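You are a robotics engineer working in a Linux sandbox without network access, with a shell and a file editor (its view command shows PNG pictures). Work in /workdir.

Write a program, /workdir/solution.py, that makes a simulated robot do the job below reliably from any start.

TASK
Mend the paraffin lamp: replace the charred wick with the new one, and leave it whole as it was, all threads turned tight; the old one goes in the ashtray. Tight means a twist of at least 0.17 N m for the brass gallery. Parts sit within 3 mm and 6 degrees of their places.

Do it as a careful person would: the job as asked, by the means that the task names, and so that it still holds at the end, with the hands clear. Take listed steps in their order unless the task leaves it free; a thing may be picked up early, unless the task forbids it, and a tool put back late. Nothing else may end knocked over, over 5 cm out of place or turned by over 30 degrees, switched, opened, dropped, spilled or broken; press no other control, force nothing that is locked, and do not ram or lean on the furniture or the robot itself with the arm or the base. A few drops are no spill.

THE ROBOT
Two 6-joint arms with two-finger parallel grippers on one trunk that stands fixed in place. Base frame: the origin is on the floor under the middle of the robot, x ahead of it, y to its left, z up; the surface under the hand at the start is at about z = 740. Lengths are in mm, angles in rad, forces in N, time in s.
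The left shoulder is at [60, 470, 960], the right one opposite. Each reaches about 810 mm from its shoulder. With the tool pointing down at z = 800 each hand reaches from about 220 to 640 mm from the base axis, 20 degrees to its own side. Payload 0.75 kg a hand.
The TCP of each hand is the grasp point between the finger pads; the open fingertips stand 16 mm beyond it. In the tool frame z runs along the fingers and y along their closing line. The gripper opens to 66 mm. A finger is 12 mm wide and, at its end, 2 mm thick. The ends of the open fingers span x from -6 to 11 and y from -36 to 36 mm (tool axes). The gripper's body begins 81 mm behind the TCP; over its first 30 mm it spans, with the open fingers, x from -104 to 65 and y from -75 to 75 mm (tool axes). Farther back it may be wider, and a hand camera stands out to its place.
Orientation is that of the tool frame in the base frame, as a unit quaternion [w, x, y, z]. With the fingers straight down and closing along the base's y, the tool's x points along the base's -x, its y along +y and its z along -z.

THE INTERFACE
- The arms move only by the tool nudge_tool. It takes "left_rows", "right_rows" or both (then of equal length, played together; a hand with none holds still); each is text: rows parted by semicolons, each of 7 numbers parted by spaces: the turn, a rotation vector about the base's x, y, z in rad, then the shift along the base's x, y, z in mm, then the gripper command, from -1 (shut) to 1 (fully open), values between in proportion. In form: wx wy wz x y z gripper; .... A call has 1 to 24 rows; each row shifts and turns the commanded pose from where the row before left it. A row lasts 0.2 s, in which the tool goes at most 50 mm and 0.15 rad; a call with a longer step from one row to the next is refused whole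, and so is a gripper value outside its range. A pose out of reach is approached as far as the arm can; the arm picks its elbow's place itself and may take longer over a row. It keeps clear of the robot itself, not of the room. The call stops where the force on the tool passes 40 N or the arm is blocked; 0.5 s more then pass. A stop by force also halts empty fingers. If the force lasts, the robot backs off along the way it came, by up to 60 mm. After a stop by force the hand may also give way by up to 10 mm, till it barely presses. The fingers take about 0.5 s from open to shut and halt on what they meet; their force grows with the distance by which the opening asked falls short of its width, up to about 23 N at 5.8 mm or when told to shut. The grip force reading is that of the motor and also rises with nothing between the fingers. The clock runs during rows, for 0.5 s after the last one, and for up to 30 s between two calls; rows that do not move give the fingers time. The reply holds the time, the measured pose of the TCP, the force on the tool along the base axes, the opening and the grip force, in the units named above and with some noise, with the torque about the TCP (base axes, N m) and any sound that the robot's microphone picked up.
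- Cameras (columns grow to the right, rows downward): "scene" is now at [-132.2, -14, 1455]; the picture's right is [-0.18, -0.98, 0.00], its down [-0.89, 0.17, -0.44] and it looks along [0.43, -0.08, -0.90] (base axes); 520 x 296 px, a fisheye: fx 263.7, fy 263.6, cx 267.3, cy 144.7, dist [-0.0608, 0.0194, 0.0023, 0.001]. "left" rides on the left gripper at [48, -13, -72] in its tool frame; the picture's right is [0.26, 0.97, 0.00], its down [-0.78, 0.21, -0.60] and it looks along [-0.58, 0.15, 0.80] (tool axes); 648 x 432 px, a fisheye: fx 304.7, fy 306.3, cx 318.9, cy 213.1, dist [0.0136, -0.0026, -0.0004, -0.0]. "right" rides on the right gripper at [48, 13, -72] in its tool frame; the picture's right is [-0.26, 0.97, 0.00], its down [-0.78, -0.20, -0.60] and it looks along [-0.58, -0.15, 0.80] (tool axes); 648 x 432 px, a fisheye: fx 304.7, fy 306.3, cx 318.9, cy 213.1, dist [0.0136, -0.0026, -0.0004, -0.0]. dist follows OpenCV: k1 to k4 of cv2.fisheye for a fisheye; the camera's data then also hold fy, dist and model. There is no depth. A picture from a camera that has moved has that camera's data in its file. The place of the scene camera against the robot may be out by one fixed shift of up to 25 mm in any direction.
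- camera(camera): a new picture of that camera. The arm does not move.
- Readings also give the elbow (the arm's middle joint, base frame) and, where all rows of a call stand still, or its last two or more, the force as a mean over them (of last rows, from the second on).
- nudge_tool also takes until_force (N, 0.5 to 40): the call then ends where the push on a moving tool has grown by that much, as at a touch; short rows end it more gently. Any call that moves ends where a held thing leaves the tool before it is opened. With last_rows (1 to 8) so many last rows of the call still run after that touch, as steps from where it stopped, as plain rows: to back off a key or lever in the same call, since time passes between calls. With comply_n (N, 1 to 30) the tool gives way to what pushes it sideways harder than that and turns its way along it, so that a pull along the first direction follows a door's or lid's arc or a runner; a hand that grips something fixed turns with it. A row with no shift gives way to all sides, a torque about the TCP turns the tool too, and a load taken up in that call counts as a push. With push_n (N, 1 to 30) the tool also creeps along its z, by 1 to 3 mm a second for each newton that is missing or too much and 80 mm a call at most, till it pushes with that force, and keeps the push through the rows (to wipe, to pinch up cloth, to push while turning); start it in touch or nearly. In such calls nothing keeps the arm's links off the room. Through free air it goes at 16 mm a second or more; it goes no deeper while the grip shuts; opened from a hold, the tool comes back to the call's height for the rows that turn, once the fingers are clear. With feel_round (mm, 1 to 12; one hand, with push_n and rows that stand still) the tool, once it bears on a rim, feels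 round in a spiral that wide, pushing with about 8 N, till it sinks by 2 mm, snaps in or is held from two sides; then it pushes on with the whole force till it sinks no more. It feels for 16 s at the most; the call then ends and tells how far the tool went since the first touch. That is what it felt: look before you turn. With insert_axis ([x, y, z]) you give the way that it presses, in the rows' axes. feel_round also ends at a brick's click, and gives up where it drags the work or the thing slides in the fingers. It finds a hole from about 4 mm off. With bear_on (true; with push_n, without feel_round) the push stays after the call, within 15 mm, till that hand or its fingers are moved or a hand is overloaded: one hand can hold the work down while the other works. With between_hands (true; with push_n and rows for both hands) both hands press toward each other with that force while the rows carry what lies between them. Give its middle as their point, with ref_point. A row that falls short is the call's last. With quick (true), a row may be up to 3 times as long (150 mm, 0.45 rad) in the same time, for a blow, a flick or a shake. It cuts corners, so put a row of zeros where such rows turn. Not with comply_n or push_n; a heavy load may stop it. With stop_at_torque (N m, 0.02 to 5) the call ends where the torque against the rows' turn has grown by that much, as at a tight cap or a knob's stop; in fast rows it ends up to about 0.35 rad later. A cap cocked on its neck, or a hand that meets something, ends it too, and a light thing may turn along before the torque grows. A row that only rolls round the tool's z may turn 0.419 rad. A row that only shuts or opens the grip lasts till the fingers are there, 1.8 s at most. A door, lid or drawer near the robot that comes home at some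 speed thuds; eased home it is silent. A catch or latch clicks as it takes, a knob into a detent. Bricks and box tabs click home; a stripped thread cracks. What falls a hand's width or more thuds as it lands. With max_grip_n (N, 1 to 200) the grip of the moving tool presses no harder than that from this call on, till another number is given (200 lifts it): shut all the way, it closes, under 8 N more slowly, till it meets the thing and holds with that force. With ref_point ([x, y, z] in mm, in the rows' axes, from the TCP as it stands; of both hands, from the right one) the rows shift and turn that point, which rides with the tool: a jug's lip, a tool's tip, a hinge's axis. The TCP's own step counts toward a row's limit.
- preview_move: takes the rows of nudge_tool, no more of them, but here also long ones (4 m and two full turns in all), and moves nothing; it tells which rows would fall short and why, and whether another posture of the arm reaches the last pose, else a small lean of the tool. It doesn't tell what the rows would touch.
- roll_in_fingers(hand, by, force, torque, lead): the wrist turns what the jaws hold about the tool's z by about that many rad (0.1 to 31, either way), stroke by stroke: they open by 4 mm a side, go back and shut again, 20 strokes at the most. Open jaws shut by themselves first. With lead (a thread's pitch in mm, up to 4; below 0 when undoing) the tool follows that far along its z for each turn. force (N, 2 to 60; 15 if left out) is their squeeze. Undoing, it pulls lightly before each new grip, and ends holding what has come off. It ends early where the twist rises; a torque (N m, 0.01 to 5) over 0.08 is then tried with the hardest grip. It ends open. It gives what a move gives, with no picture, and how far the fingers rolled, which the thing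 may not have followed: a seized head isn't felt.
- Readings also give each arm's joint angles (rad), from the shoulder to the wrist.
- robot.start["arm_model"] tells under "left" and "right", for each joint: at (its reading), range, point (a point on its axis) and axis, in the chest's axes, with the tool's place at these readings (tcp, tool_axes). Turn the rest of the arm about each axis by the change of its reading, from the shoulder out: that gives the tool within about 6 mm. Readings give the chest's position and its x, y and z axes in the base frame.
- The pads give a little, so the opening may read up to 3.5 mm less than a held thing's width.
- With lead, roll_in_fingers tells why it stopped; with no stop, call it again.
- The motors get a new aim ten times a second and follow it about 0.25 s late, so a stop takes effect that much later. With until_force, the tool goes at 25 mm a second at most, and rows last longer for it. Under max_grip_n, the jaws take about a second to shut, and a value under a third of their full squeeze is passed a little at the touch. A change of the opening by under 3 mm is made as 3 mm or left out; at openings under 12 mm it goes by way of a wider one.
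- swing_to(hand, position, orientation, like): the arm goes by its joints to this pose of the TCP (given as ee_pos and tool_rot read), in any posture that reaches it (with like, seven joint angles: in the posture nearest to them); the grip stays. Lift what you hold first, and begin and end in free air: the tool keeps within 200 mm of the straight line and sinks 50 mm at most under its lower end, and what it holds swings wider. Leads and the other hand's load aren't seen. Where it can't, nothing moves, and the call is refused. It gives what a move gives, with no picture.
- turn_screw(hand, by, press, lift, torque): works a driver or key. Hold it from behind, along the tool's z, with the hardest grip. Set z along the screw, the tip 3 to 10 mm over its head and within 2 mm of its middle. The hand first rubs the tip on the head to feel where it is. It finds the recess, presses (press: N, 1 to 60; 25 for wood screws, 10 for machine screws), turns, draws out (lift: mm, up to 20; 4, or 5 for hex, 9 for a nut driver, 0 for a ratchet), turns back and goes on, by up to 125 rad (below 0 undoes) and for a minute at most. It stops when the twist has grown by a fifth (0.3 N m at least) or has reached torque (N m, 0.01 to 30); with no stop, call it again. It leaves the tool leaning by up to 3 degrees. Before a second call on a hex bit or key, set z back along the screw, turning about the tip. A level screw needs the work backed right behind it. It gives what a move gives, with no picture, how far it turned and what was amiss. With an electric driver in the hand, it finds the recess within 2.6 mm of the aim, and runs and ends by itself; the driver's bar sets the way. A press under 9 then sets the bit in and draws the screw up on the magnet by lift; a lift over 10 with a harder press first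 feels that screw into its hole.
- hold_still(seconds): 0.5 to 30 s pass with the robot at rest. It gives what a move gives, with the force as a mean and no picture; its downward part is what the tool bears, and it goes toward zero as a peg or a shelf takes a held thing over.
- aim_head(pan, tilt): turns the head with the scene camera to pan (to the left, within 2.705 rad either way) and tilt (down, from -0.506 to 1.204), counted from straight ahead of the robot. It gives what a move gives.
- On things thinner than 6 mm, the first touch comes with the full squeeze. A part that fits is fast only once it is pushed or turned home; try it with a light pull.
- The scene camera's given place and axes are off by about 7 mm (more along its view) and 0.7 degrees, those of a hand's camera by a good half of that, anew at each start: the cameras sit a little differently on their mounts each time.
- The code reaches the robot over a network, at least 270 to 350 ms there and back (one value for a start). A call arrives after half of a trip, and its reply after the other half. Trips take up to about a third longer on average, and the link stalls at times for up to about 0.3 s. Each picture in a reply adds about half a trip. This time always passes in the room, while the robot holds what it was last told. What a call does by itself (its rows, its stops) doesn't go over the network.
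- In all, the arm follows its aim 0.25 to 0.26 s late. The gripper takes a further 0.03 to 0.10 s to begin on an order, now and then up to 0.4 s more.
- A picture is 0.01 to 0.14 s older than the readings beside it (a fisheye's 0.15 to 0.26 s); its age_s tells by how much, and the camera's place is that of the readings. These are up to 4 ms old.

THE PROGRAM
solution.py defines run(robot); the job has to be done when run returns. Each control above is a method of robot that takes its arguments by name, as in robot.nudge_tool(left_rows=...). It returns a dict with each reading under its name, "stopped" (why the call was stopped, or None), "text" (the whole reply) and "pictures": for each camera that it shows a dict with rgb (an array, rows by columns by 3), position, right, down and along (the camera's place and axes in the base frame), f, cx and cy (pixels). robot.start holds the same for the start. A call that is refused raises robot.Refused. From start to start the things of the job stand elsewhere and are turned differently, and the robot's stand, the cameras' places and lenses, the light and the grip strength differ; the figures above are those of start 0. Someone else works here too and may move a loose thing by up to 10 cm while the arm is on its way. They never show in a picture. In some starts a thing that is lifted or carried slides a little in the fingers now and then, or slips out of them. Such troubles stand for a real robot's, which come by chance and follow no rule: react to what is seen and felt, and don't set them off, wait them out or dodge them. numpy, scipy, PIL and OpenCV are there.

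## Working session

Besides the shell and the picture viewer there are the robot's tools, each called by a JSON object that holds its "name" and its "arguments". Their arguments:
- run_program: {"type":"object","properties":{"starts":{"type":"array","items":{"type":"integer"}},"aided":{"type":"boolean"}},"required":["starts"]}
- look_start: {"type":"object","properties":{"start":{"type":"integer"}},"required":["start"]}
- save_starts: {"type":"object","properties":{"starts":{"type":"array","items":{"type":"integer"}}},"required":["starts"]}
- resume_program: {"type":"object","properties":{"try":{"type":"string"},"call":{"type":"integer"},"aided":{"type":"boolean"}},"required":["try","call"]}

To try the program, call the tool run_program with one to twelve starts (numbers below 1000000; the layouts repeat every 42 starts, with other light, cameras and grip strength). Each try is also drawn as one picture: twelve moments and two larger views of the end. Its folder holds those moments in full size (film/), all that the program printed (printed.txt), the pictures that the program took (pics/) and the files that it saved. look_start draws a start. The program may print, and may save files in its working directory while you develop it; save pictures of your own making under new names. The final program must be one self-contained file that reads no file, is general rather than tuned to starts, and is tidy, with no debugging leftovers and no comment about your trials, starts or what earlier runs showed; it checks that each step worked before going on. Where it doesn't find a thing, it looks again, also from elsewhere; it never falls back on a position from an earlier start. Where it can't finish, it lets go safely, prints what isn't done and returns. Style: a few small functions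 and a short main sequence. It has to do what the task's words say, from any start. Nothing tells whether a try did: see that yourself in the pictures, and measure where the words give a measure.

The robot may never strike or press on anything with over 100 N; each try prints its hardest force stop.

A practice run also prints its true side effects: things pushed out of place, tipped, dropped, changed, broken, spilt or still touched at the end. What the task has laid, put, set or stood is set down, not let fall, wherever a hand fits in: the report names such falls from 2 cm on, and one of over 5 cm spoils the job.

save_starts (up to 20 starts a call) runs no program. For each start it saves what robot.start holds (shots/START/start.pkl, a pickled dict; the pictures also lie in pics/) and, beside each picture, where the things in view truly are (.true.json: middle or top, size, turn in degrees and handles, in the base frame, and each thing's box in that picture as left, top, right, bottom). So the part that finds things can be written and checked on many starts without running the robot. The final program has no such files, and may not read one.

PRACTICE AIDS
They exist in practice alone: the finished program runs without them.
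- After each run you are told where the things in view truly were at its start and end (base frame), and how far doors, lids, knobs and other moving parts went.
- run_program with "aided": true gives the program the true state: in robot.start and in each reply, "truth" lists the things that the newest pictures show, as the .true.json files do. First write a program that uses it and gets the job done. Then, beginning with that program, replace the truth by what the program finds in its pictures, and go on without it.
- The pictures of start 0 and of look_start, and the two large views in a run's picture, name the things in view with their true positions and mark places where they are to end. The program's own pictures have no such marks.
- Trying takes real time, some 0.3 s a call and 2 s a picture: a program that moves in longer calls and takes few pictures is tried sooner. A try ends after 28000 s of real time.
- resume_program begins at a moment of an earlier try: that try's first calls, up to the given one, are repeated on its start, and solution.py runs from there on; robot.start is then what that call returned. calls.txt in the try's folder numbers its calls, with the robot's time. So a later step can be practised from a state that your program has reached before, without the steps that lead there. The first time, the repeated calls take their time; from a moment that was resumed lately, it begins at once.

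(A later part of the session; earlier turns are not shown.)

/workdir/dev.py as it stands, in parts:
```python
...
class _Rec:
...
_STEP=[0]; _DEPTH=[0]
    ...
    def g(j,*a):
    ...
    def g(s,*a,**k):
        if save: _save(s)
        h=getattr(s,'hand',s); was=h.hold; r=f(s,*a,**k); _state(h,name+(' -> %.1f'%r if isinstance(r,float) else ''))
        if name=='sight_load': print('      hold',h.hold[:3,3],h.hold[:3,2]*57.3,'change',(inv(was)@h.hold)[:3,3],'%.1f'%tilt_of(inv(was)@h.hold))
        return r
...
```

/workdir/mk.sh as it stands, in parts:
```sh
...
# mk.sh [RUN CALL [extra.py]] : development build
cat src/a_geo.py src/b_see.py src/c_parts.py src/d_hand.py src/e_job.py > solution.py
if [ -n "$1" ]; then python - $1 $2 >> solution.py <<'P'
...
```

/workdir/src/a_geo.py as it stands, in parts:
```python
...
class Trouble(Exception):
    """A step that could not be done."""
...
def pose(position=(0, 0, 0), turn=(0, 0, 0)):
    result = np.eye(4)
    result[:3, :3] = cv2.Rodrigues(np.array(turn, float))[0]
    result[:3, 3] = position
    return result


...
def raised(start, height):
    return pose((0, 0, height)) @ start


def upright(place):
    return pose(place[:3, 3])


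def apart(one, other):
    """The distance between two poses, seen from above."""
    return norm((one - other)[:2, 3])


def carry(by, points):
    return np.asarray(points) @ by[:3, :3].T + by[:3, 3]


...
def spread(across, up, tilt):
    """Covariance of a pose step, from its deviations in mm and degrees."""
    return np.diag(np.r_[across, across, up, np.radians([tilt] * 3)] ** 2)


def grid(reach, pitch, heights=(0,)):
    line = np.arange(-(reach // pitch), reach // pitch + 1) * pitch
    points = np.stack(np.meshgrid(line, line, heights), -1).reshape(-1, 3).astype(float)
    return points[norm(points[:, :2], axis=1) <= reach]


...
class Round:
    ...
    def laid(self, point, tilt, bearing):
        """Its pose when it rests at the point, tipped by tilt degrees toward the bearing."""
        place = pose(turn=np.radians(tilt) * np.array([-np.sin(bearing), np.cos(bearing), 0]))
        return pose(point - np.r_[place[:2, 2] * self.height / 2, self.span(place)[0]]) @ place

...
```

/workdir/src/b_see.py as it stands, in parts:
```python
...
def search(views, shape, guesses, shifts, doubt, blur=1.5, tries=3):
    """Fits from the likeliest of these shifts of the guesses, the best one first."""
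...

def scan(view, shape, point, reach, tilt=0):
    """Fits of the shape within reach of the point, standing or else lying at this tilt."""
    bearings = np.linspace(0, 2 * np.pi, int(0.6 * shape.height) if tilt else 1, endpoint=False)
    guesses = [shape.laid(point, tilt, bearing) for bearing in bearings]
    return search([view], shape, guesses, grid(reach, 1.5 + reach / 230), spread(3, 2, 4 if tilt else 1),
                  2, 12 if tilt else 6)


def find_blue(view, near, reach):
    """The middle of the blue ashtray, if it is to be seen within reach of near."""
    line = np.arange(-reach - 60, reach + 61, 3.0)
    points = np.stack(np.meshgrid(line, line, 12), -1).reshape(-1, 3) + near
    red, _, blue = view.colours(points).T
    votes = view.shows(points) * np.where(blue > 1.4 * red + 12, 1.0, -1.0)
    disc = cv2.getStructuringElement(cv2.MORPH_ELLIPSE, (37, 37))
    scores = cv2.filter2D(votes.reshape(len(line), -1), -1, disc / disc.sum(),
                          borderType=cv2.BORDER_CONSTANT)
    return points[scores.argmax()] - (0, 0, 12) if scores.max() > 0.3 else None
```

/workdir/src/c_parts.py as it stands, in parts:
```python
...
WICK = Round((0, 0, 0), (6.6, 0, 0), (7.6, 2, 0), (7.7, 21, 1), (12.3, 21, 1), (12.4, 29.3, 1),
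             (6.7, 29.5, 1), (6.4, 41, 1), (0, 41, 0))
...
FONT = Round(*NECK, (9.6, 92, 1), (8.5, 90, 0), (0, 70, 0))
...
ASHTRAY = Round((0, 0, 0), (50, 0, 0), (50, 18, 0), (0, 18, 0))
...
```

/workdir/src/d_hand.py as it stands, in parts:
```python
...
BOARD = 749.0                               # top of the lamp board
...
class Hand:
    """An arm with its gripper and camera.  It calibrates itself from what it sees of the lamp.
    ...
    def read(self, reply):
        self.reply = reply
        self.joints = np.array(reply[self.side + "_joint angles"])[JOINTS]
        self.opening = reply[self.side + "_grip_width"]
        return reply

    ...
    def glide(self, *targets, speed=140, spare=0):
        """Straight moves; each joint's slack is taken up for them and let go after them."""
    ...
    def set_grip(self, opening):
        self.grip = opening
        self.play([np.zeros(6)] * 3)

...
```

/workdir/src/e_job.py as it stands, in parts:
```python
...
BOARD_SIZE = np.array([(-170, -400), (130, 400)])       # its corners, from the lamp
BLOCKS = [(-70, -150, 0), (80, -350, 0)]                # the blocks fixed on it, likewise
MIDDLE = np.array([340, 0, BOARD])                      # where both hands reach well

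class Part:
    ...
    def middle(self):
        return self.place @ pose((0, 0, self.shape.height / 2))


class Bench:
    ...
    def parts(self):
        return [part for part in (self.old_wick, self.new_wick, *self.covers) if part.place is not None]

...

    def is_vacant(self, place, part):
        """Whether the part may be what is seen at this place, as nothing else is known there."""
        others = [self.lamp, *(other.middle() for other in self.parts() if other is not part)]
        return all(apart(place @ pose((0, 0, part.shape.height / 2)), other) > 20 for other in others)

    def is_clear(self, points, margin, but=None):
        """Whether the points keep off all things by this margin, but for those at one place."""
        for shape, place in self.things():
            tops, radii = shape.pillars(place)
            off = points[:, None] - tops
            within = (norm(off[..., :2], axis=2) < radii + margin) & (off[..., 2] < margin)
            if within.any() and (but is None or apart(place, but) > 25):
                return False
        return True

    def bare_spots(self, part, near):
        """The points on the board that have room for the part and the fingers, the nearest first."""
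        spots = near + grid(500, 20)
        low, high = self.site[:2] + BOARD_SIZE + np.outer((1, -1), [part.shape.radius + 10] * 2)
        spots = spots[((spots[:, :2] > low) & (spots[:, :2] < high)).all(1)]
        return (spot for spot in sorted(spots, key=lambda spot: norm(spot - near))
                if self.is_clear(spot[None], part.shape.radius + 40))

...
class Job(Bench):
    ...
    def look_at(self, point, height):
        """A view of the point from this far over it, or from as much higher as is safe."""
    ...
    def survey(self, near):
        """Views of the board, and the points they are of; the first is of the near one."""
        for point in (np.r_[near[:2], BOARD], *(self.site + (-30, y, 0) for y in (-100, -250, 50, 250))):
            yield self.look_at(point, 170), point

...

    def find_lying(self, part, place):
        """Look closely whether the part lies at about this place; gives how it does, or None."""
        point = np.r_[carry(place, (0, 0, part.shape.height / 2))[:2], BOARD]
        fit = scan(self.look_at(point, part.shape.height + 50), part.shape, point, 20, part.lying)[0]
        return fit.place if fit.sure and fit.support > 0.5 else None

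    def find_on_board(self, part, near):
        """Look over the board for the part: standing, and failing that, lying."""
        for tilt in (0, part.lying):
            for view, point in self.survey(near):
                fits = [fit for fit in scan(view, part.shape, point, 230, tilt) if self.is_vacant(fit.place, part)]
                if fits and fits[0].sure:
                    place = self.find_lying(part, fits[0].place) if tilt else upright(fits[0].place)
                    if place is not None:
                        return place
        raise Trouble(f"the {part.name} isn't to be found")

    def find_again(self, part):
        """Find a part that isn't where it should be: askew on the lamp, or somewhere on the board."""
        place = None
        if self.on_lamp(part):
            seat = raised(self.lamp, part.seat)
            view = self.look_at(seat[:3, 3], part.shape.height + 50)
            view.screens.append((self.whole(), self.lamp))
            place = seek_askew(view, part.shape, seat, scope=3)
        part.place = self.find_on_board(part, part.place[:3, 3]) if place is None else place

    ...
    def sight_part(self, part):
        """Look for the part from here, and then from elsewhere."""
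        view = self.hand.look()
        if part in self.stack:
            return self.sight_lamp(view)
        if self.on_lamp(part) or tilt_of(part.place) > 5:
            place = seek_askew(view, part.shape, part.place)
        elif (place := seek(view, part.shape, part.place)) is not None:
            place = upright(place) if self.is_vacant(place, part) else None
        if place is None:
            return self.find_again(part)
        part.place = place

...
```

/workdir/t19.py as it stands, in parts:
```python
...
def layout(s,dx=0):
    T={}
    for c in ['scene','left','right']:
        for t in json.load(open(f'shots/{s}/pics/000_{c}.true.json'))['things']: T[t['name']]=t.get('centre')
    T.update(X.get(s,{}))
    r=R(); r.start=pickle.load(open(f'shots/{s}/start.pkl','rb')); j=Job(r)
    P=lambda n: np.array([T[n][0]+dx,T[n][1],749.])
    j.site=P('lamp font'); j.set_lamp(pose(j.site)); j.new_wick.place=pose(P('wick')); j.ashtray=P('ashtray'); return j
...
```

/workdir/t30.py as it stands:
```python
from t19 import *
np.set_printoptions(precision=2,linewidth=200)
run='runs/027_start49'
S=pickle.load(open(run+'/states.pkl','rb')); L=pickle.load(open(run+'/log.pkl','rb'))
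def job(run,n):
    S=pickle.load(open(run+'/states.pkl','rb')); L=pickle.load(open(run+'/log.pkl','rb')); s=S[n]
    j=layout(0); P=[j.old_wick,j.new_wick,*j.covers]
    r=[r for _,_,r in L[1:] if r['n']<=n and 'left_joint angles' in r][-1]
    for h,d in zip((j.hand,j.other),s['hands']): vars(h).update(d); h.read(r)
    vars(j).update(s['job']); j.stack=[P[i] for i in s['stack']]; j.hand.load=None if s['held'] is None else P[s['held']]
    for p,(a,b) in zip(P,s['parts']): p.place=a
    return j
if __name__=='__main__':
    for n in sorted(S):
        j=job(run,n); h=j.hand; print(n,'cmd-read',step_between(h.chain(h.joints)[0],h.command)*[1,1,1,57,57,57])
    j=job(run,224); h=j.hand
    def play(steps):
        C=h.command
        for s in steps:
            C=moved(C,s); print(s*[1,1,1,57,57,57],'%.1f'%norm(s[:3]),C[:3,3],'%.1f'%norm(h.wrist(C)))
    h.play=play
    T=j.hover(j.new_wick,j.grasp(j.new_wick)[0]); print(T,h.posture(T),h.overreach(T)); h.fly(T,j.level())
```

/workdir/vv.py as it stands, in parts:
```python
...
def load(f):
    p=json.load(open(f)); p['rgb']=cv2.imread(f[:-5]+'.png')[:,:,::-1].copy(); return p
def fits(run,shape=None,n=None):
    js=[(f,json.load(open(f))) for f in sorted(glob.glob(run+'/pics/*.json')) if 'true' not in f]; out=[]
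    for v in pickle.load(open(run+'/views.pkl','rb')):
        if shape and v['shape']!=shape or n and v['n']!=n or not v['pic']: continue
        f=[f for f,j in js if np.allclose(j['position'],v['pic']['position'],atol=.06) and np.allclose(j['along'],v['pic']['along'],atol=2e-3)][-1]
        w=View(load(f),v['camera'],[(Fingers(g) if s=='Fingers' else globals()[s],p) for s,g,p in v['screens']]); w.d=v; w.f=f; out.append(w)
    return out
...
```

View /workdir/v/a.png

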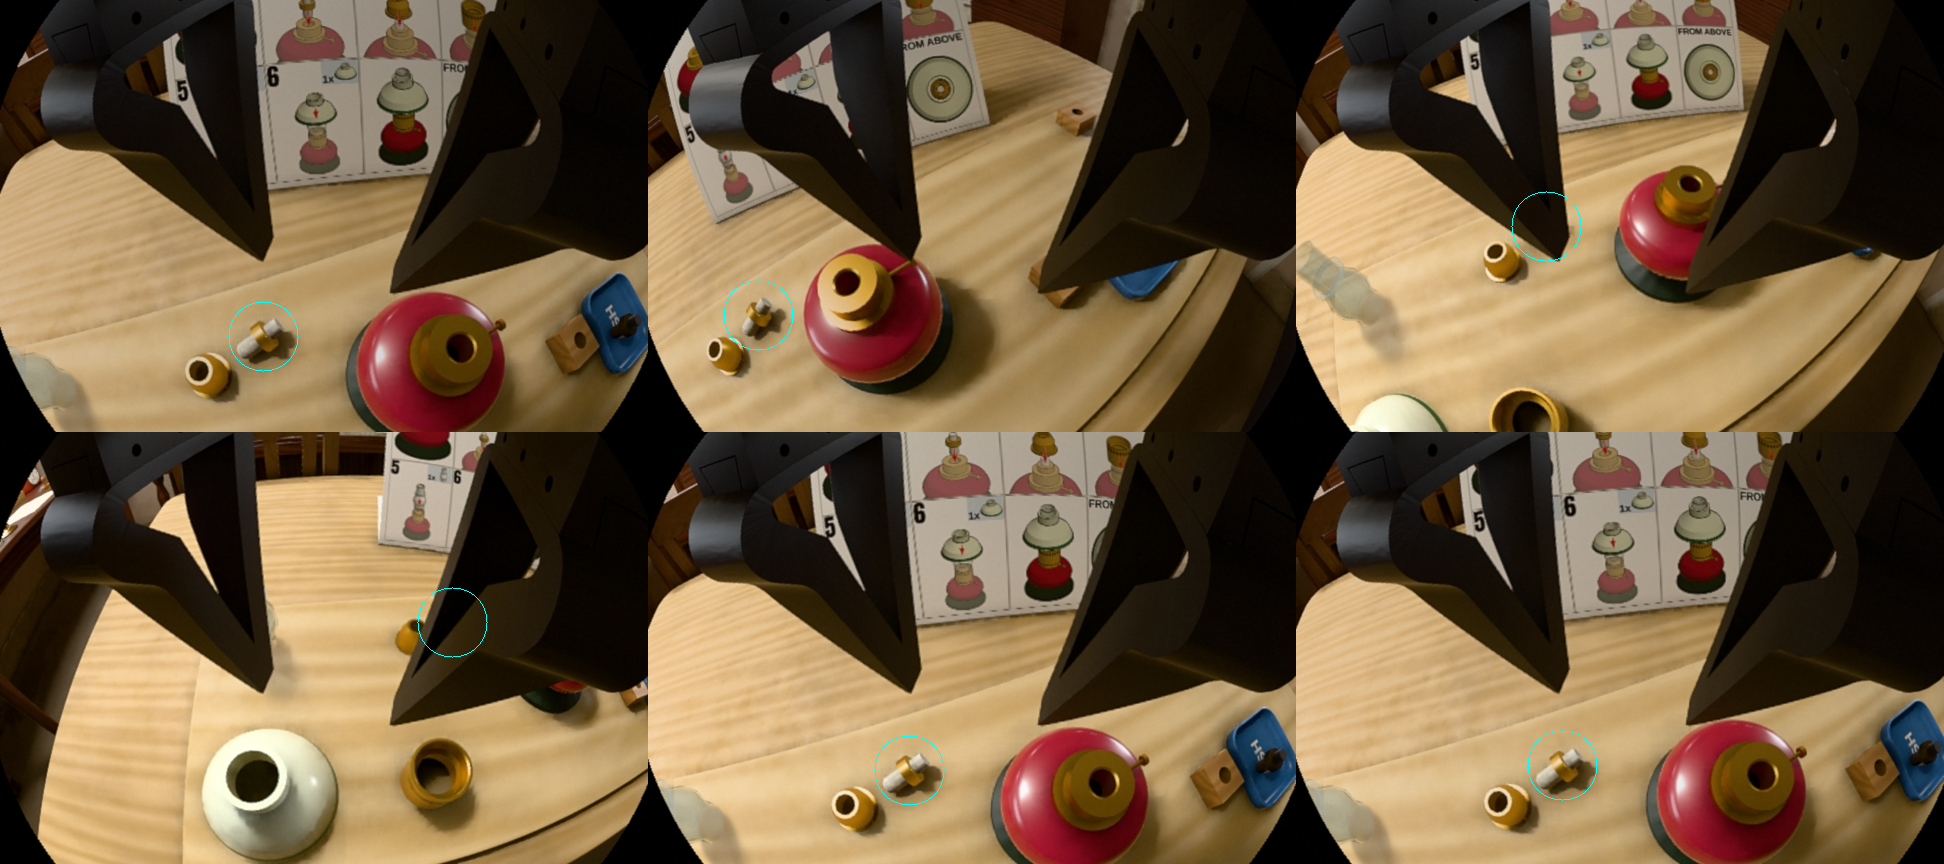

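```bash
cd /workdir && python - <<'P'
def sub(path, old, new, count=1):
    s=open(path).read()
    assert s.count(old)==count, (path, old, s.count(old))
    open(path,'w').write(s.replace(old,new))
p='src/b_see.py'
s=open(p).read(); a=s.index('def scan('); b=s.index('def find_blue(')
s=s[:a]+'''def scan(view, shape, points, tilt=0):
    """The best fit of the shape at any of these points of the board, standing or lying at this tilt."""
    bearings = np.linspace(0, 2 * np.pi, int(0.6 * shape.height) if tilt else 1, endpoint=False)
    guesses = [shape.laid(points.mean(0), tilt, bearing) for bearing in bearings]
    doubt, tries = (spread(3, 2, 4), 30) if tilt else (spread(3, 2, 1), 8)
    return search([view], shape, guesses, points - points.mean(0), doubt, 2, tries)[0]


'''+s[b:]
open(p,'w').write(s)
p='src/e_job.py'
s=open(p).read(); a=s.index('    def is_vacant('); b=s.index('    def is_clear(')
s=s[:a]+'''    def on_board(self, points, margin):
        low, high = self.site[:2] + BOARD_SIZE + np.outer((1, -1), (margin, margin))
        return points[((points[:, :2] > low) & (points[:, :2] < high)).all(1)]

    def vacant(self, points, part):
        """Those of the points at which the part may be, as nothing else is known to be there."""
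        others = [(FONT, self.lamp), *((p.shape, p.middle()) for p in self.parts() if p is not part)]
        if part is not self.old_wick and self.ashtray is not None:
            others.append((ASHTRAY, pose(self.ashtray)))
        for shape, place in others:
            points = points[norm(points[:, :2] - place[:2, 3], axis=1) > shape.radius + 8]
        return points

'''+s[b:]
open(p,'w').write(s)
sub(p,'''        spots = near + grid(500, 20)
        low, high = self.site[:2] + BOARD_SIZE + np.outer((1, -1), [part.shape.radius + 10] * 2)
        spots = spots[((spots[:, :2] > low) & (spots[:, :2] < high)).all(1)]
''','''        spots = self.on_board(near + grid(500, 20), part.shape.radius + 10)
''')
s=open(p).read(); a=s.index('    def find_lying('); b=s.index('    def find_again(')
s=s[:a]+'''    def find_on_board(self, part, near):
        """Look over the board for the part: standing, and failing that, lying; then look closely."""
        for tilt in (0, part.lying):
            for view, point in self.survey(near):
                fit = scan(view, part.shape, self.vacant(self.on_board(point + grid(260, 2.2), -70), part), tilt)
                if fit.sure and tilt:
                    point = np.r_[carry(fit.place, (0, 0, part.shape.height / 2))[:2], BOARD]
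                    view = self.look_at(point, part.shape.height + 50)
                    fit = scan(view, part.shape, point + grid(20, 1.5), tilt)
                if fit.sure:
                    return fit.place if tilt else upright(fit.place)
        raise Trouble(f"the {part.name} isn't to be found")

'''+s[b:]
open(p,'w').write(s)
sub(p,"place = upright(place) if self.is_vacant(place, part) else None","place = upright(place) if len(self.vacant(place[None, :3, 3], part)) else None")
P
cat > t32.py <<'P'
from vv import fits,mont
from t30 import *
run='runs/028_start46'; j=job(run,182); p=j.new_wick
for n in (199,201,203,205,207,223,225,247,249,271,273,295):
    w=fits(run,'WICK',n)[0]; pt=carry(w.d['guesses'][0],(0,0,20.5))*(1,1,0)+(0,0,749); t=time.time()
    pts=j.vacant(j.on_board(pt+grid(260,2.2),-70),p)
    f=scan(w,WICK,pts,76); g=scan(w,WICK,pts,0); print(n,f.place[:3,3],'%.2f'%f.support,f.count,f.sure,'| up %.2f'%g.support,g.count,g.sure,'%.1f'%(time.time()-t))
for s in (0,1,3,28):
  for c in ('scene','left','right'):
    for t in json.load(open(f'shots/{s}/pics/000_{c}.true.json'))['things']:
        if 'leaf' in t['name'] and c=='scene': print(s,layout(s).site,{k:v for k,v in t.items() if k!='box'})
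L=pickle.load(open(run+'/log.pkl','rb'))
print({str({k:v for k,v in x.items() if k!='box'}) for _,_,r in L[1:] if r.get('truth') for x in (r['truth']['things'] if isinstance(r['truth'],dict) else r['truth']) if 'leaf' in x['name']})
P
python t32.py
```

```text
199 [531.38 209.58 755.64] 0.70 105 True | up 0.30 87 False 6.5
201 [531.81 209.45 755.32] 0.75 82 True | up 0.37 76 False 7.7
203 [ 529.16 -250.66  755.48] 0.39 52 False | up 0.30 46 False 7.1
205 [510.94  41.54 755.8 ] 0.35 67 False | up 0.29 84 False 7.7
207 [382.17 251.98 755.96] 0.28 76 False | up 0.00 40 False 7.0
223 [531.2  209.36 755.48] 0.76 105 True | up 0.39 85 False 6.5
225 [530.59 209.87 755.57] 0.73 82 True | up 0.39 77 False 8.1
247 [531.59 208.99 755.71] 0.72 104 True | up 0.38 85 False 6.7
249 [530.77 209.13 755.61] 0.76 82 True | up 0.47 40 False 8.0
271 [530.68 209.1  755.53] 0.73 104 True | up 0.35 85 False 6.6
273 [531.02 209.24 755.55] 0.73 82 True | up 0.42 77 False 8.4
295 [530.59 208.85 755.23] 0.73 104 True | up 0.38 89 False 6.8
3 [370.  30. 749.] {'name': 'lamp leaflet', 'centre': [672.0, -13.0, 873.0], 'size': [420.0, 193.0, 265.0], 'yaw': -101.0, 'tilt': 0, 'foot_top_z': [740.0, 1005.0]}
28 [420.  30. 749.] {'name': 'lamp leaflet', 'centre': [715.0, -63.0, 873.0], 'size': [420.0, 193.0, 265.0], 'yaw': -103.0, 'tilt': 0, 'foot_top_z': [740.0, 1005.0]}
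{"{'name': 'lamp leaflet', 'centre': [777.0, 10.0, 873.0], 'size': [420.0, 193.0, 265.0], 'yaw': -103.0, 'tilt': 0, 'foot_top_z': [740.0, 1005.0]}"}
```

```bash
cd /workdir && python - <<'P'
def sub(path, old, new, count=1):
    s=open(path).read()
    assert s.count(old)==count, (path, old, s.count(old))
    open(path,'w').write(s.replace(old,new))
p='src/e_job.py'
sub(p,'''MIDDLE = np''','''LEAFLET = 165                                           # how far behind the lamp it stands, leaning back
MIDDLE = np''')
sub(p,'''            if within.any() and (but is None or apart(place, but) > 25):
                return False
        return True
''','''            if within.any() and (but is None or apart(place, but) > 25):
                return False
        return ((points - self.site) @ (1, 0, -0.3)).max() < LEAFLET - min(margin, 10)
''')
sub(p,'''        """Views of the board, and the points they are of; the first is of the near one."""
        for point in (np.r_[near[:2], BOARD], *(self.site + (-30, y, 0) for y in (-100, -250, 50, 250))):
''','''        """Views of the board, and the points they are of: first round the near one, then all over."""
        for point in (*(np.array([near[0], near[1] + y, BOARD]) for y in (0, 100, -100)),
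                      *(self.site + (-30, y, 0) for y in (-100, -250, 50, 250))):
''')
P
python t19.py | cut -c1-250 | grep 'FAIL\|^4 \|^28 '
cat > x6.py <<'P'

# deliberate drops, for practice only
_rise=Hand.rise; _DROPPED=set(); _RNG=[None]
def _rise2(h,level,speed=60):
    if _RNG[0] is None: _RNG[0]=np.random.default_rng(int(abs(h.offsets[0])*1e7))
    r=_RNG[0]; key=(_STEP[0],)
    if speed==40 and h.load and key not in _DROPPED:
        _DROPPED.add(key)
        if r.random()<0.55:
            T=h.tool; up=r.uniform(18,30); a=r.uniform(0,6.3); d=r.uniform(0,4)*(up>24 or h.load.name=='new wick')
            h.glide(raised(T,up),speed=40)
            if d: h.glide(pose((d*np.cos(a),d*np.sin(a),0))@raised(T,up),speed=40)
            print('   [%d] DROP %s up %.0f side %.1f'%(_N[0],h.load.name,up,d))
            h.set_grip(h.load.width+6); h.opening=0
            raise Trouble('dropped on purpose')
    _rise(h,level,speed)
Hand.rise=_rise2
P
cat src/a_geo.py src/b_see.py src/c_parts.py src/d_hand.py src/e_job.py x6.py dev.py > solution.py; python -c "import solution"
```

```text
4 [470.  80.] [96. 23.] [ -84. -237.] char 35/0.0 char 35/0.0 char 35/0.0 new  25/-0.7 new  25/0.0 0.1s
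28 [420.  30.] [ 96. -27.] [ -90. -260.] char 45/-0.3 char 45/0.0 char 45/0.0 new  35/-0.9 new  35/0.0 0.1s
```

{"name": "run_program", "arguments": {"starts": [1,3,8,9,10,14,15,17,19,22,25,31], "aided": true}}

```text
start 1: the program ran to its end; ended at 797 s after 304 calls; force stops 0; side effects: none; picture: runs/029_start1/film.png
truly, at the start (base frame, mm): wick middle [365.0, 62.0, 769.0], turned 136.0 degrees; glass chimney middle [520.0, 230.0, 903.0], turned -90.0 degrees; opal shade middle [520.0, 230.0, 915.0], turned -90.0 degrees; brass gallery middle [520.0, 230.0, 843.0], turned -90.0 degrees; dish top [430.0, -30.0, 753.0], turned -90.0 degrees; ashtray middle [430.0, -30.0, 758.0], turned -90.0 degrees; lamp font middle [520.0, 230.0, 795.0], turned -90.0 degrees; lamp board middle [500.0, 230.0, 756.0], turned -90.0 degrees
truly, at the end (base frame, mm): wick middle [428.0, 49.0, 761.0], turned 82.0 degrees; burner cone middle [576.0, 393.0, 762.0], turned -53.0 degrees; glass chimney middle [590.0, 565.0, 804.0], turned -54.0 degrees; opal shade middle [430.0, 554.0, 779.0], turned -50.0 degrees; brass gallery middle [426.0, 413.0, 767.0], turned 68.0 degrees; charred wick middle [418.0, -15.0, 773.0], turned -112.0 degrees; dish top [430.0, -30.0, 753.0], turned -90.0 degrees; lamp font middle [520.0, 230.0, 795.0], turned -90.0 degrees; lamp board middle [500.0, 230.0, 756.0], turned -90.0 degrees
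the right hand can't get at [456.  44. 755.]
the left hand can't get at [456.  44. 755.]
the right hand can't get at [456.  44. 755.]
the left hand can't get at [456.  44. 755.]
the right hand can't get at [456.  44. 755.]
the left hand can't get at [456.  44. 755.]
Stopped, as the left hand can't get at [456.  44. 755.].
real time 1261 cpu 183 sim 797

start 3: the program ran to its end; ended at 1171 s after 559 calls; force stops 0; side effects: none; picture: runs/029_start3/film.png
truly, at the start (base frame, mm): wick middle [292.0, -71.0, 769.0], turned -144.0 degrees; glass chimney middle [370.0, 30.0, 903.0], turned -90.0 degrees; opal shade middle [370.0, 30.0, 915.0], turned -90.0 degrees; dish top [395.0, -152.0, 753.0], turned -179.0 degrees; lamp font middle [370.0, 30.0, 795.0], turned -90.0 degrees; lamp board middle [350.0, 30.0, 756.0], turned -90.0 degrees; ashtray middle [395.0, -152.0, 758.0], turned -179.0 degrees; lamp leaflet middle [672.0, -13.0, 873.0], turned -101.0 degrees
truly, at the end (base frame, mm): burner cone middle [369.0, 30.0, 854.0], turned -86.0 degrees; glass chimney middle [369.0, 28.0, 903.0], turned -94.0 degrees; opal shade middle [369.0, 29.0, 915.0], turned -85.0 degrees; brass gallery middle [370.0, 30.0, 843.0], turned 9.0 degrees; charred wick middle [385.0, -135.0, 773.0], turned -94.0 degrees; dish top [395.0, -152.0, 753.0], turned -179.0 degrees; ashtray middle [395.0, -152.0, 758.0], turned -179.0 degrees
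the fingers missed the cone
the fingers missed the cone
the fingers missed the cone
the fingers missed the charred wick
real time 1829 cpu 256 sim 1171

start 8: the program ran to its end; ended at 776 s after 457 calls; force stops 0; side effects: none; picture: runs/029_start8/film.png
truly, at the start (base frame, mm): wick middle [436.0, 105.0, 769.0], turned -12.0 degrees; glass chimney middle [420.0, 230.0, 903.0], turned -90.0 degrees; opal shade middle [420.0, 230.0, 915.0], turned -90.0 degrees; dish top [330.0, -30.0, 753.0], turned -90.0 degrees; ashtray middle [330.0, -30.0, 758.0], turned -90.0 degrees; lamp font middle [420.0, 230.0, 795.0], turned -90.0 degrees; lamp board middle [400.0, 230.0, 756.0], turned -90.0 degrees
truly, at the end (base frame, mm): glass chimney middle [420.0, 228.0, 903.0], turned -88.0 degrees; opal shade middle [421.0, 228.0, 915.0], turned -93.0 degrees; brass gallery middle [420.0, 230.0, 843.0], turned 56.0 degrees; charred wick middle [322.0, -11.0, 773.0], turned -113.0 degrees; dish top [330.0, -30.0, 753.0], turned -90.0 degrees; lamp font middle [420.0, 230.0, 795.0], turned -90.0 degrees; lamp board middle [400.0, 230.0, 756.0], turned -90.0 degrees
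real time 1188 cpu 98 sim 776

start 9: the program ran to its end; ended at 896 s after 507 calls; force stops 0; side effects: none; picture: runs/029_start9/film.png
truly, at the start (base frame, mm): wick middle [291.0, 39.0, 769.0], turned 160.0 degrees; glass chimney middle [420.0, 180.0, 903.0], turned -90.0 degrees; opal shade middle [420.0, 180.0, 915.0], turned -90.0 degrees; brass gallery middle [420.0, 180.0, 843.0], turned -90.0 degrees; dish top [330.0, -80.0, 753.0], turned -90.0 degrees; ashtray middle [330.0, -80.0, 758.0], turned -90.0 degrees; lamp font middle [420.0, 180.0, 795.0], turned -90.0 degrees; lamp board middle [400.0, 180.0, 756.0], turned -90.0 degrees
truly, at the end (base frame, mm): glass chimney middle [420.0, 179.0, 903.0], turned -88.0 degrees; opal shade middle [421.0, 179.0, 915.0], turned -91.0 degrees; brass gallery middle [419.0, 180.0, 843.0], turned 28.0 degrees; charred wick middle [320.0, -63.0, 773.0], turned -133.0 degrees; dish top [330.0, -81.0, 753.0], turned -90.0 degrees; lamp font middle [419.0, 180.0, 795.0], turned -91.0 degrees; lamp board middle [400.0, 180.0, 756.0], turned -90.0 degrees
real time 1410 cpu 148 sim 896

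start 10: the program ran to its end; ended at 987 s after 553 calls; force stops 0; side effects: none; picture: runs/029_start10/film.png
truly, at the start (base frame, mm): wick middle [338.0, 9.0, 769.0], turned -29.0 degrees; glass chimney middle [470.0, 130.0, 903.0], turned -90.0 degrees; opal shade middle [470.0, 130.0, 915.0], turned -90.0 degrees; dish top [380.0, -130.0, 753.0], turned -90.0 degrees; lamp font middle [470.0, 130.0, 795.0], turned -90.0 degrees; ashtray middle [380.0, -130.0, 758.0], turned -90.0 degrees; lamp board middle [450.0, 130.0, 756.0], turned -90.0 degrees; lamp leaflet middle [731.0, 139.0, 873.0], turned -89.0 degrees
truly, at the end (base frame, mm): glass chimney middle [473.0, 135.0, 903.0], turned -84.0 degrees; opal shade middle [471.0, 135.0, 915.0], turned -92.0 degrees; brass gallery middle [472.0, 136.0, 843.0], turned 46.0 degrees; charred wick middle [372.0, -112.0, 773.0], turned -109.0 degrees; dish top [380.0, -130.0, 753.0], turned -90.0 degrees; ashtray middle [380.0, -130.0, 758.0], turned -90.0 degrees; lamp font middle [472.0, 136.0, 795.0], turned -84.0 degrees; lamp board middle [450.0, 130.0, 756.0], turned -90.0 degrees
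the fingers missed the cone
the fingers missed the cone
real time 1483 cpu 184 sim 987

start 14: the program ran to its end; ended at 1008 s after 583 calls; force stops 0; side effects: none; picture: runs/029_start14/film.png
truly, at the start (base frame, mm): wick middle [341.0, 80.0, 769.0], turned 38.0 degrees; glass chimney middle [470.0, 180.0, 903.0], turned -90.0 degrees; opal shade middle [470.0, 180.0, 915.0], turned -90.0 degrees; brass gallery middle [470.0, 180.0, 843.0], turned -90.0 degrees; dish top [376.0, -44.0, 753.0], turned -105.0 degrees; ashtray middle [376.0, -44.0, 758.0], turned -105.0 degrees; lamp font middle [470.0, 180.0, 795.0], turned -90.0 degrees; lamp board middle [450.0, 180.0, 756.0], turned -90.0 degrees
truly, at the end (base frame, mm): glass chimney middle [471.0, 179.0, 903.0], turned -89.0 degrees; opal shade middle [471.0, 178.0, 915.0], turned -89.0 degrees; brass gallery middle [471.0, 180.0, 843.0], turned 49.0 degrees; charred wick middle [365.0, -26.0, 773.0], turned -113.0 degrees; dish top [377.0, -44.0, 753.0], turned -105.0 degrees; lamp font middle [471.0, 180.0, 795.0], turned -90.0 degrees; lamp board middle [450.0, 180.0, 756.0], turned -90.0 degrees
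the fingers missed the cone
the fingers missed the cone
the fingers missed the cone
real time 1544 cpu 201 sim 1008

start 15: the program ran to its end; ended at 874 s after 522 calls; force stops 0; side effects: none; picture: runs/029_start15/film.png
truly, at the start (base frame, mm): wick middle [313.0, 7.0, 769.0], turned -100.0 degrees; glass chimney middle [420.0, 130.0, 903.0], turned -90.0 degrees; opal shade middle [420.0, 130.0, 915.0], turned -90.0 degrees; brass gallery middle [420.0, 130.0, 843.0], turned -90.0 degrees; dish top [330.0, -130.0, 753.0], turned -90.0 degrees; ashtray middle [330.0, -130.0, 758.0], turned -90.0 degrees; lamp font middle [420.0, 130.0, 795.0], turned -90.0 degrees; lamp board middle [400.0, 130.0, 756.0], turned -90.0 degrees
truly, at the end (base frame, mm): glass chimney middle [420.0, 129.0, 903.0], turned -87.0 degrees; opal shade middle [420.0, 129.0, 915.0], turned -93.0 degrees; charred wick middle [322.0, -108.0, 773.0], turned -113.0 degrees; dish top [330.0, -130.0, 753.0], turned -90.0 degrees; lamp font middle [420.0, 130.0, 795.0], turned -90.0 degrees; ashtray middle [330.0, -130.0, 758.0], turned -90.0 degrees; lamp board middle [400.0, 130.0, 756.0], turned -90.0 degrees
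real time 1301 cpu 117 sim 874

start 17: the program ran to its end; ended at 1033 s after 579 calls; force stops 0; side effects: none; picture: runs/029_start17/film.png
truly, at the start (base frame, mm): wick middle [358.0, 78.0, 769.0], turned -78.0 degrees; glass chimney middle [420.0, 180.0, 903.0], turned -90.0 degrees; opal shade middle [420.0, 180.0, 915.0], turned -90.0 degrees; brass gallery middle [420.0, 180.0, 843.0], turned -90.0 degrees; dish top [330.0, -80.0, 753.0], turned -90.0 degrees; ashtray middle [330.0, -80.0, 758.0], turned -90.0 degrees; lamp font middle [420.0, 180.0, 795.0], turned -90.0 degrees; lamp board middle [400.0, 180.0, 756.0], turned -90.0 degrees
truly, at the end (base frame, mm): glass chimney middle [420.0, 180.0, 903.0], turned -83.0 degrees; opal shade middle [421.0, 179.0, 915.0], turned -92.0 degrees; brass gallery middle [420.0, 181.0, 843.0], turned 49.0 degrees; charred wick middle [320.0, -61.0, 773.0], turned 166.0 degrees; dish top [330.0, -80.0, 753.0], turned -90.0 degrees; lamp font middle [420.0, 181.0, 795.0], turned -88.0 degrees; lamp board middle [400.0, 180.0, 756.0], turned -90.0 degrees; ashtray middle [330.0, -80.0, 758.0], turned -90.0 degrees
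real time 1560 cpu 219 sim 1033

start 19: the program ran to its end; ended at 834 s after 497 calls; force stops 0; side effects: none; picture: runs/029_start19/film.png
truly, at the start (base frame, mm): wick middle [348.0, 13.0, 769.0], turned 110.0 degrees; glass chimney middle [370.0, 130.0, 903.0], turned -90.0 degrees; opal shade middle [370.0, 130.0, 915.0], turned -90.0 degrees; dish top [313.0, -111.0, 753.0], turned 95.0 degrees; ashtray middle [313.0, -111.0, 758.0], turned 95.0 degrees; lamp font middle [370.0, 130.0, 795.0], turned -90.0 degrees; lamp board middle [350.0, 130.0, 756.0], turned -90.0 degrees
truly, at the end (base frame, mm): glass chimney middle [370.0, 129.0, 903.0], turned -53.0 degrees; opal shade middle [370.0, 130.0, 915.0], turned -80.0 degrees; charred wick middle [304.0, -90.0, 773.0], turned -109.0 degrees; dish top [313.0, -111.0, 753.0], turned 95.0 degrees; lamp font middle [370.0, 130.0, 795.0], turned -90.0 degrees; ashtray middle [313.0, -111.0, 758.0], turned 95.0 degrees; lamp board middle [350.0, 130.0, 756.0], turned -90.0 degrees
real time 1361 cpu 133 sim 834

start 22: the program ran to its end; ended at 2060 s after 288 calls; force stops 0; side effects: none; picture: runs/029_start22/film.png
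truly, at the start (base frame, mm): wick middle [422.0, 171.0, 769.0], turned 140.0 degrees; glass chimney middle [520.0, 230.0, 903.0], turned -90.0 degrees; opal shade middle [520.0, 230.0, 915.0], turned -90.0 degrees; brass gallery middle [520.0, 230.0, 843.0], turned -90.0 degrees; dish top [383.0, 32.0, 753.0], turned -82.0 degrees; ashtray middle [383.0, 32.0, 758.0], turned -82.0 degrees; lamp font middle [520.0, 230.0, 795.0], turned -90.0 degrees; lamp board middle [500.0, 230.0, 756.0], turned -90.0 degrees
truly, at the end (base frame, mm): wick middle [422.0, 171.0, 769.0], turned 140.0 degrees; burner cone middle [520.0, 230.0, 854.0], turned -90.0 degrees; glass chimney middle [564.0, 330.0, 774.0], turned -7.0 degrees; opal shade middle [431.0, 555.0, 779.0], turned -48.0 degrees; brass gallery middle [520.0, 230.0, 843.0], turned -90.0 degrees; dish top [383.0, 32.0, 753.0], turned -82.0 degrees; lamp font middle [520.0, 230.0, 795.0], turned -90.0 degrees; lamp board middle [500.0, 230.0, 756.0], turned -90.0 degrees
the chimney isn't to be found
the chimney isn't to be found
the chimney isn't to be found
the chimney isn't to be found
the chimney isn't to be found
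the chimney isn't to be found
Stopped, as the chimney isn't to be found.
real time 4243 cpu 2461 sim 2060

start 25: the program ran to its end; ended at 1061 s after 513 calls; force stops 0; side effects: none; picture: runs/029_start25/film.png
truly, at the start (base frame, mm): wick middle [357.0, 27.0, 769.0], turned -158.0 degrees; glass chimney middle [420.0, 130.0, 903.0], turned -90.0 degrees; opal shade middle [420.0, 130.0, 915.0], turned -90.0 degrees; brass gallery middle [420.0, 130.0, 843.0], turned -90.0 degrees; dish top [330.0, -130.0, 753.0], turned -90.0 degrees; ashtray middle [330.0, -130.0, 758.0], turned -90.0 degrees; lamp font middle [420.0, 130.0, 795.0], turned -90.0 degrees; lamp board middle [400.0, 130.0, 756.0], turned -90.0 degrees
truly, at the end (base frame, mm): glass chimney middle [421.0, 128.0, 903.0], turned -88.0 degrees; opal shade middle [420.0, 128.0, 915.0], turned -82.0 degrees; brass gallery middle [421.0, 130.0, 843.0], turned 43.0 degrees; charred wick middle [320.0, -111.0, 773.0], turned -113.0 degrees; dish top [330.0, -131.0, 753.0], turned -90.0 degrees; lamp font middle [421.0, 130.0, 795.0], turned -90.0 degrees; ashtray middle [330.0, -131.0, 758.0], turned -90.0 degrees; lamp board middle [400.0, 130.0, 756.0], turned -90.0 degrees
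real time 1674 cpu 182 sim 1061

start 31: the program did not end by itself; ended at 74 s after 34 calls; force stops 0; side effects: none; picture: runs/029_start31/film.png
truly, at the start (base frame, mm): wick middle [278.0, -23.0, 769.0], turned 50.0 degrees; glass chimney middle [370.0, 30.0, 903.0], turned -90.0 degrees; opal shade middle [370.0, 30.0, 915.0], turned -90.0 degrees; dish top [330.0, -200.0, 753.0], turned 93.0 degrees; lamp font middle [370.0, 30.0, 795.0], turned -90.0 degrees; lamp board middle [350.0, 30.0, 756.0], turned -90.0 degrees; ashtray middle [330.0, -200.0, 758.0], turned 93.0 degrees; lamp leaflet middle [678.0, -48.0, 873.0], turned -107.0 degrees
truly, at the end (base frame, mm): wick middle [278.0, -23.0, 769.0], turned 50.0 degrees; burner cone middle [370.0, 30.0, 854.0], turned -90.0 degrees; glass chimney middle [369.0, 30.0, 903.0], turned -90.0 degrees; opal shade middle [369.0, 30.0, 915.0], turned -90.0 degrees; brass gallery middle [370.0, 30.0, 843.0], turned -90.0 degrees; dish top [330.0, -200.0, 753.0], turned 93.0 degrees; lamp font middle [370.0, 30.0, 795.0], turned -90.0 degrees; lamp board middle [350.0, 30.0, 756.0], turned -90.0 degrees; ashtray middle [330.0, -200.0, 758.0], turned 93.0 degrees; lamp leaflet middle [678.0, -48.0, 873.0], turned -107.0 degrees
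```

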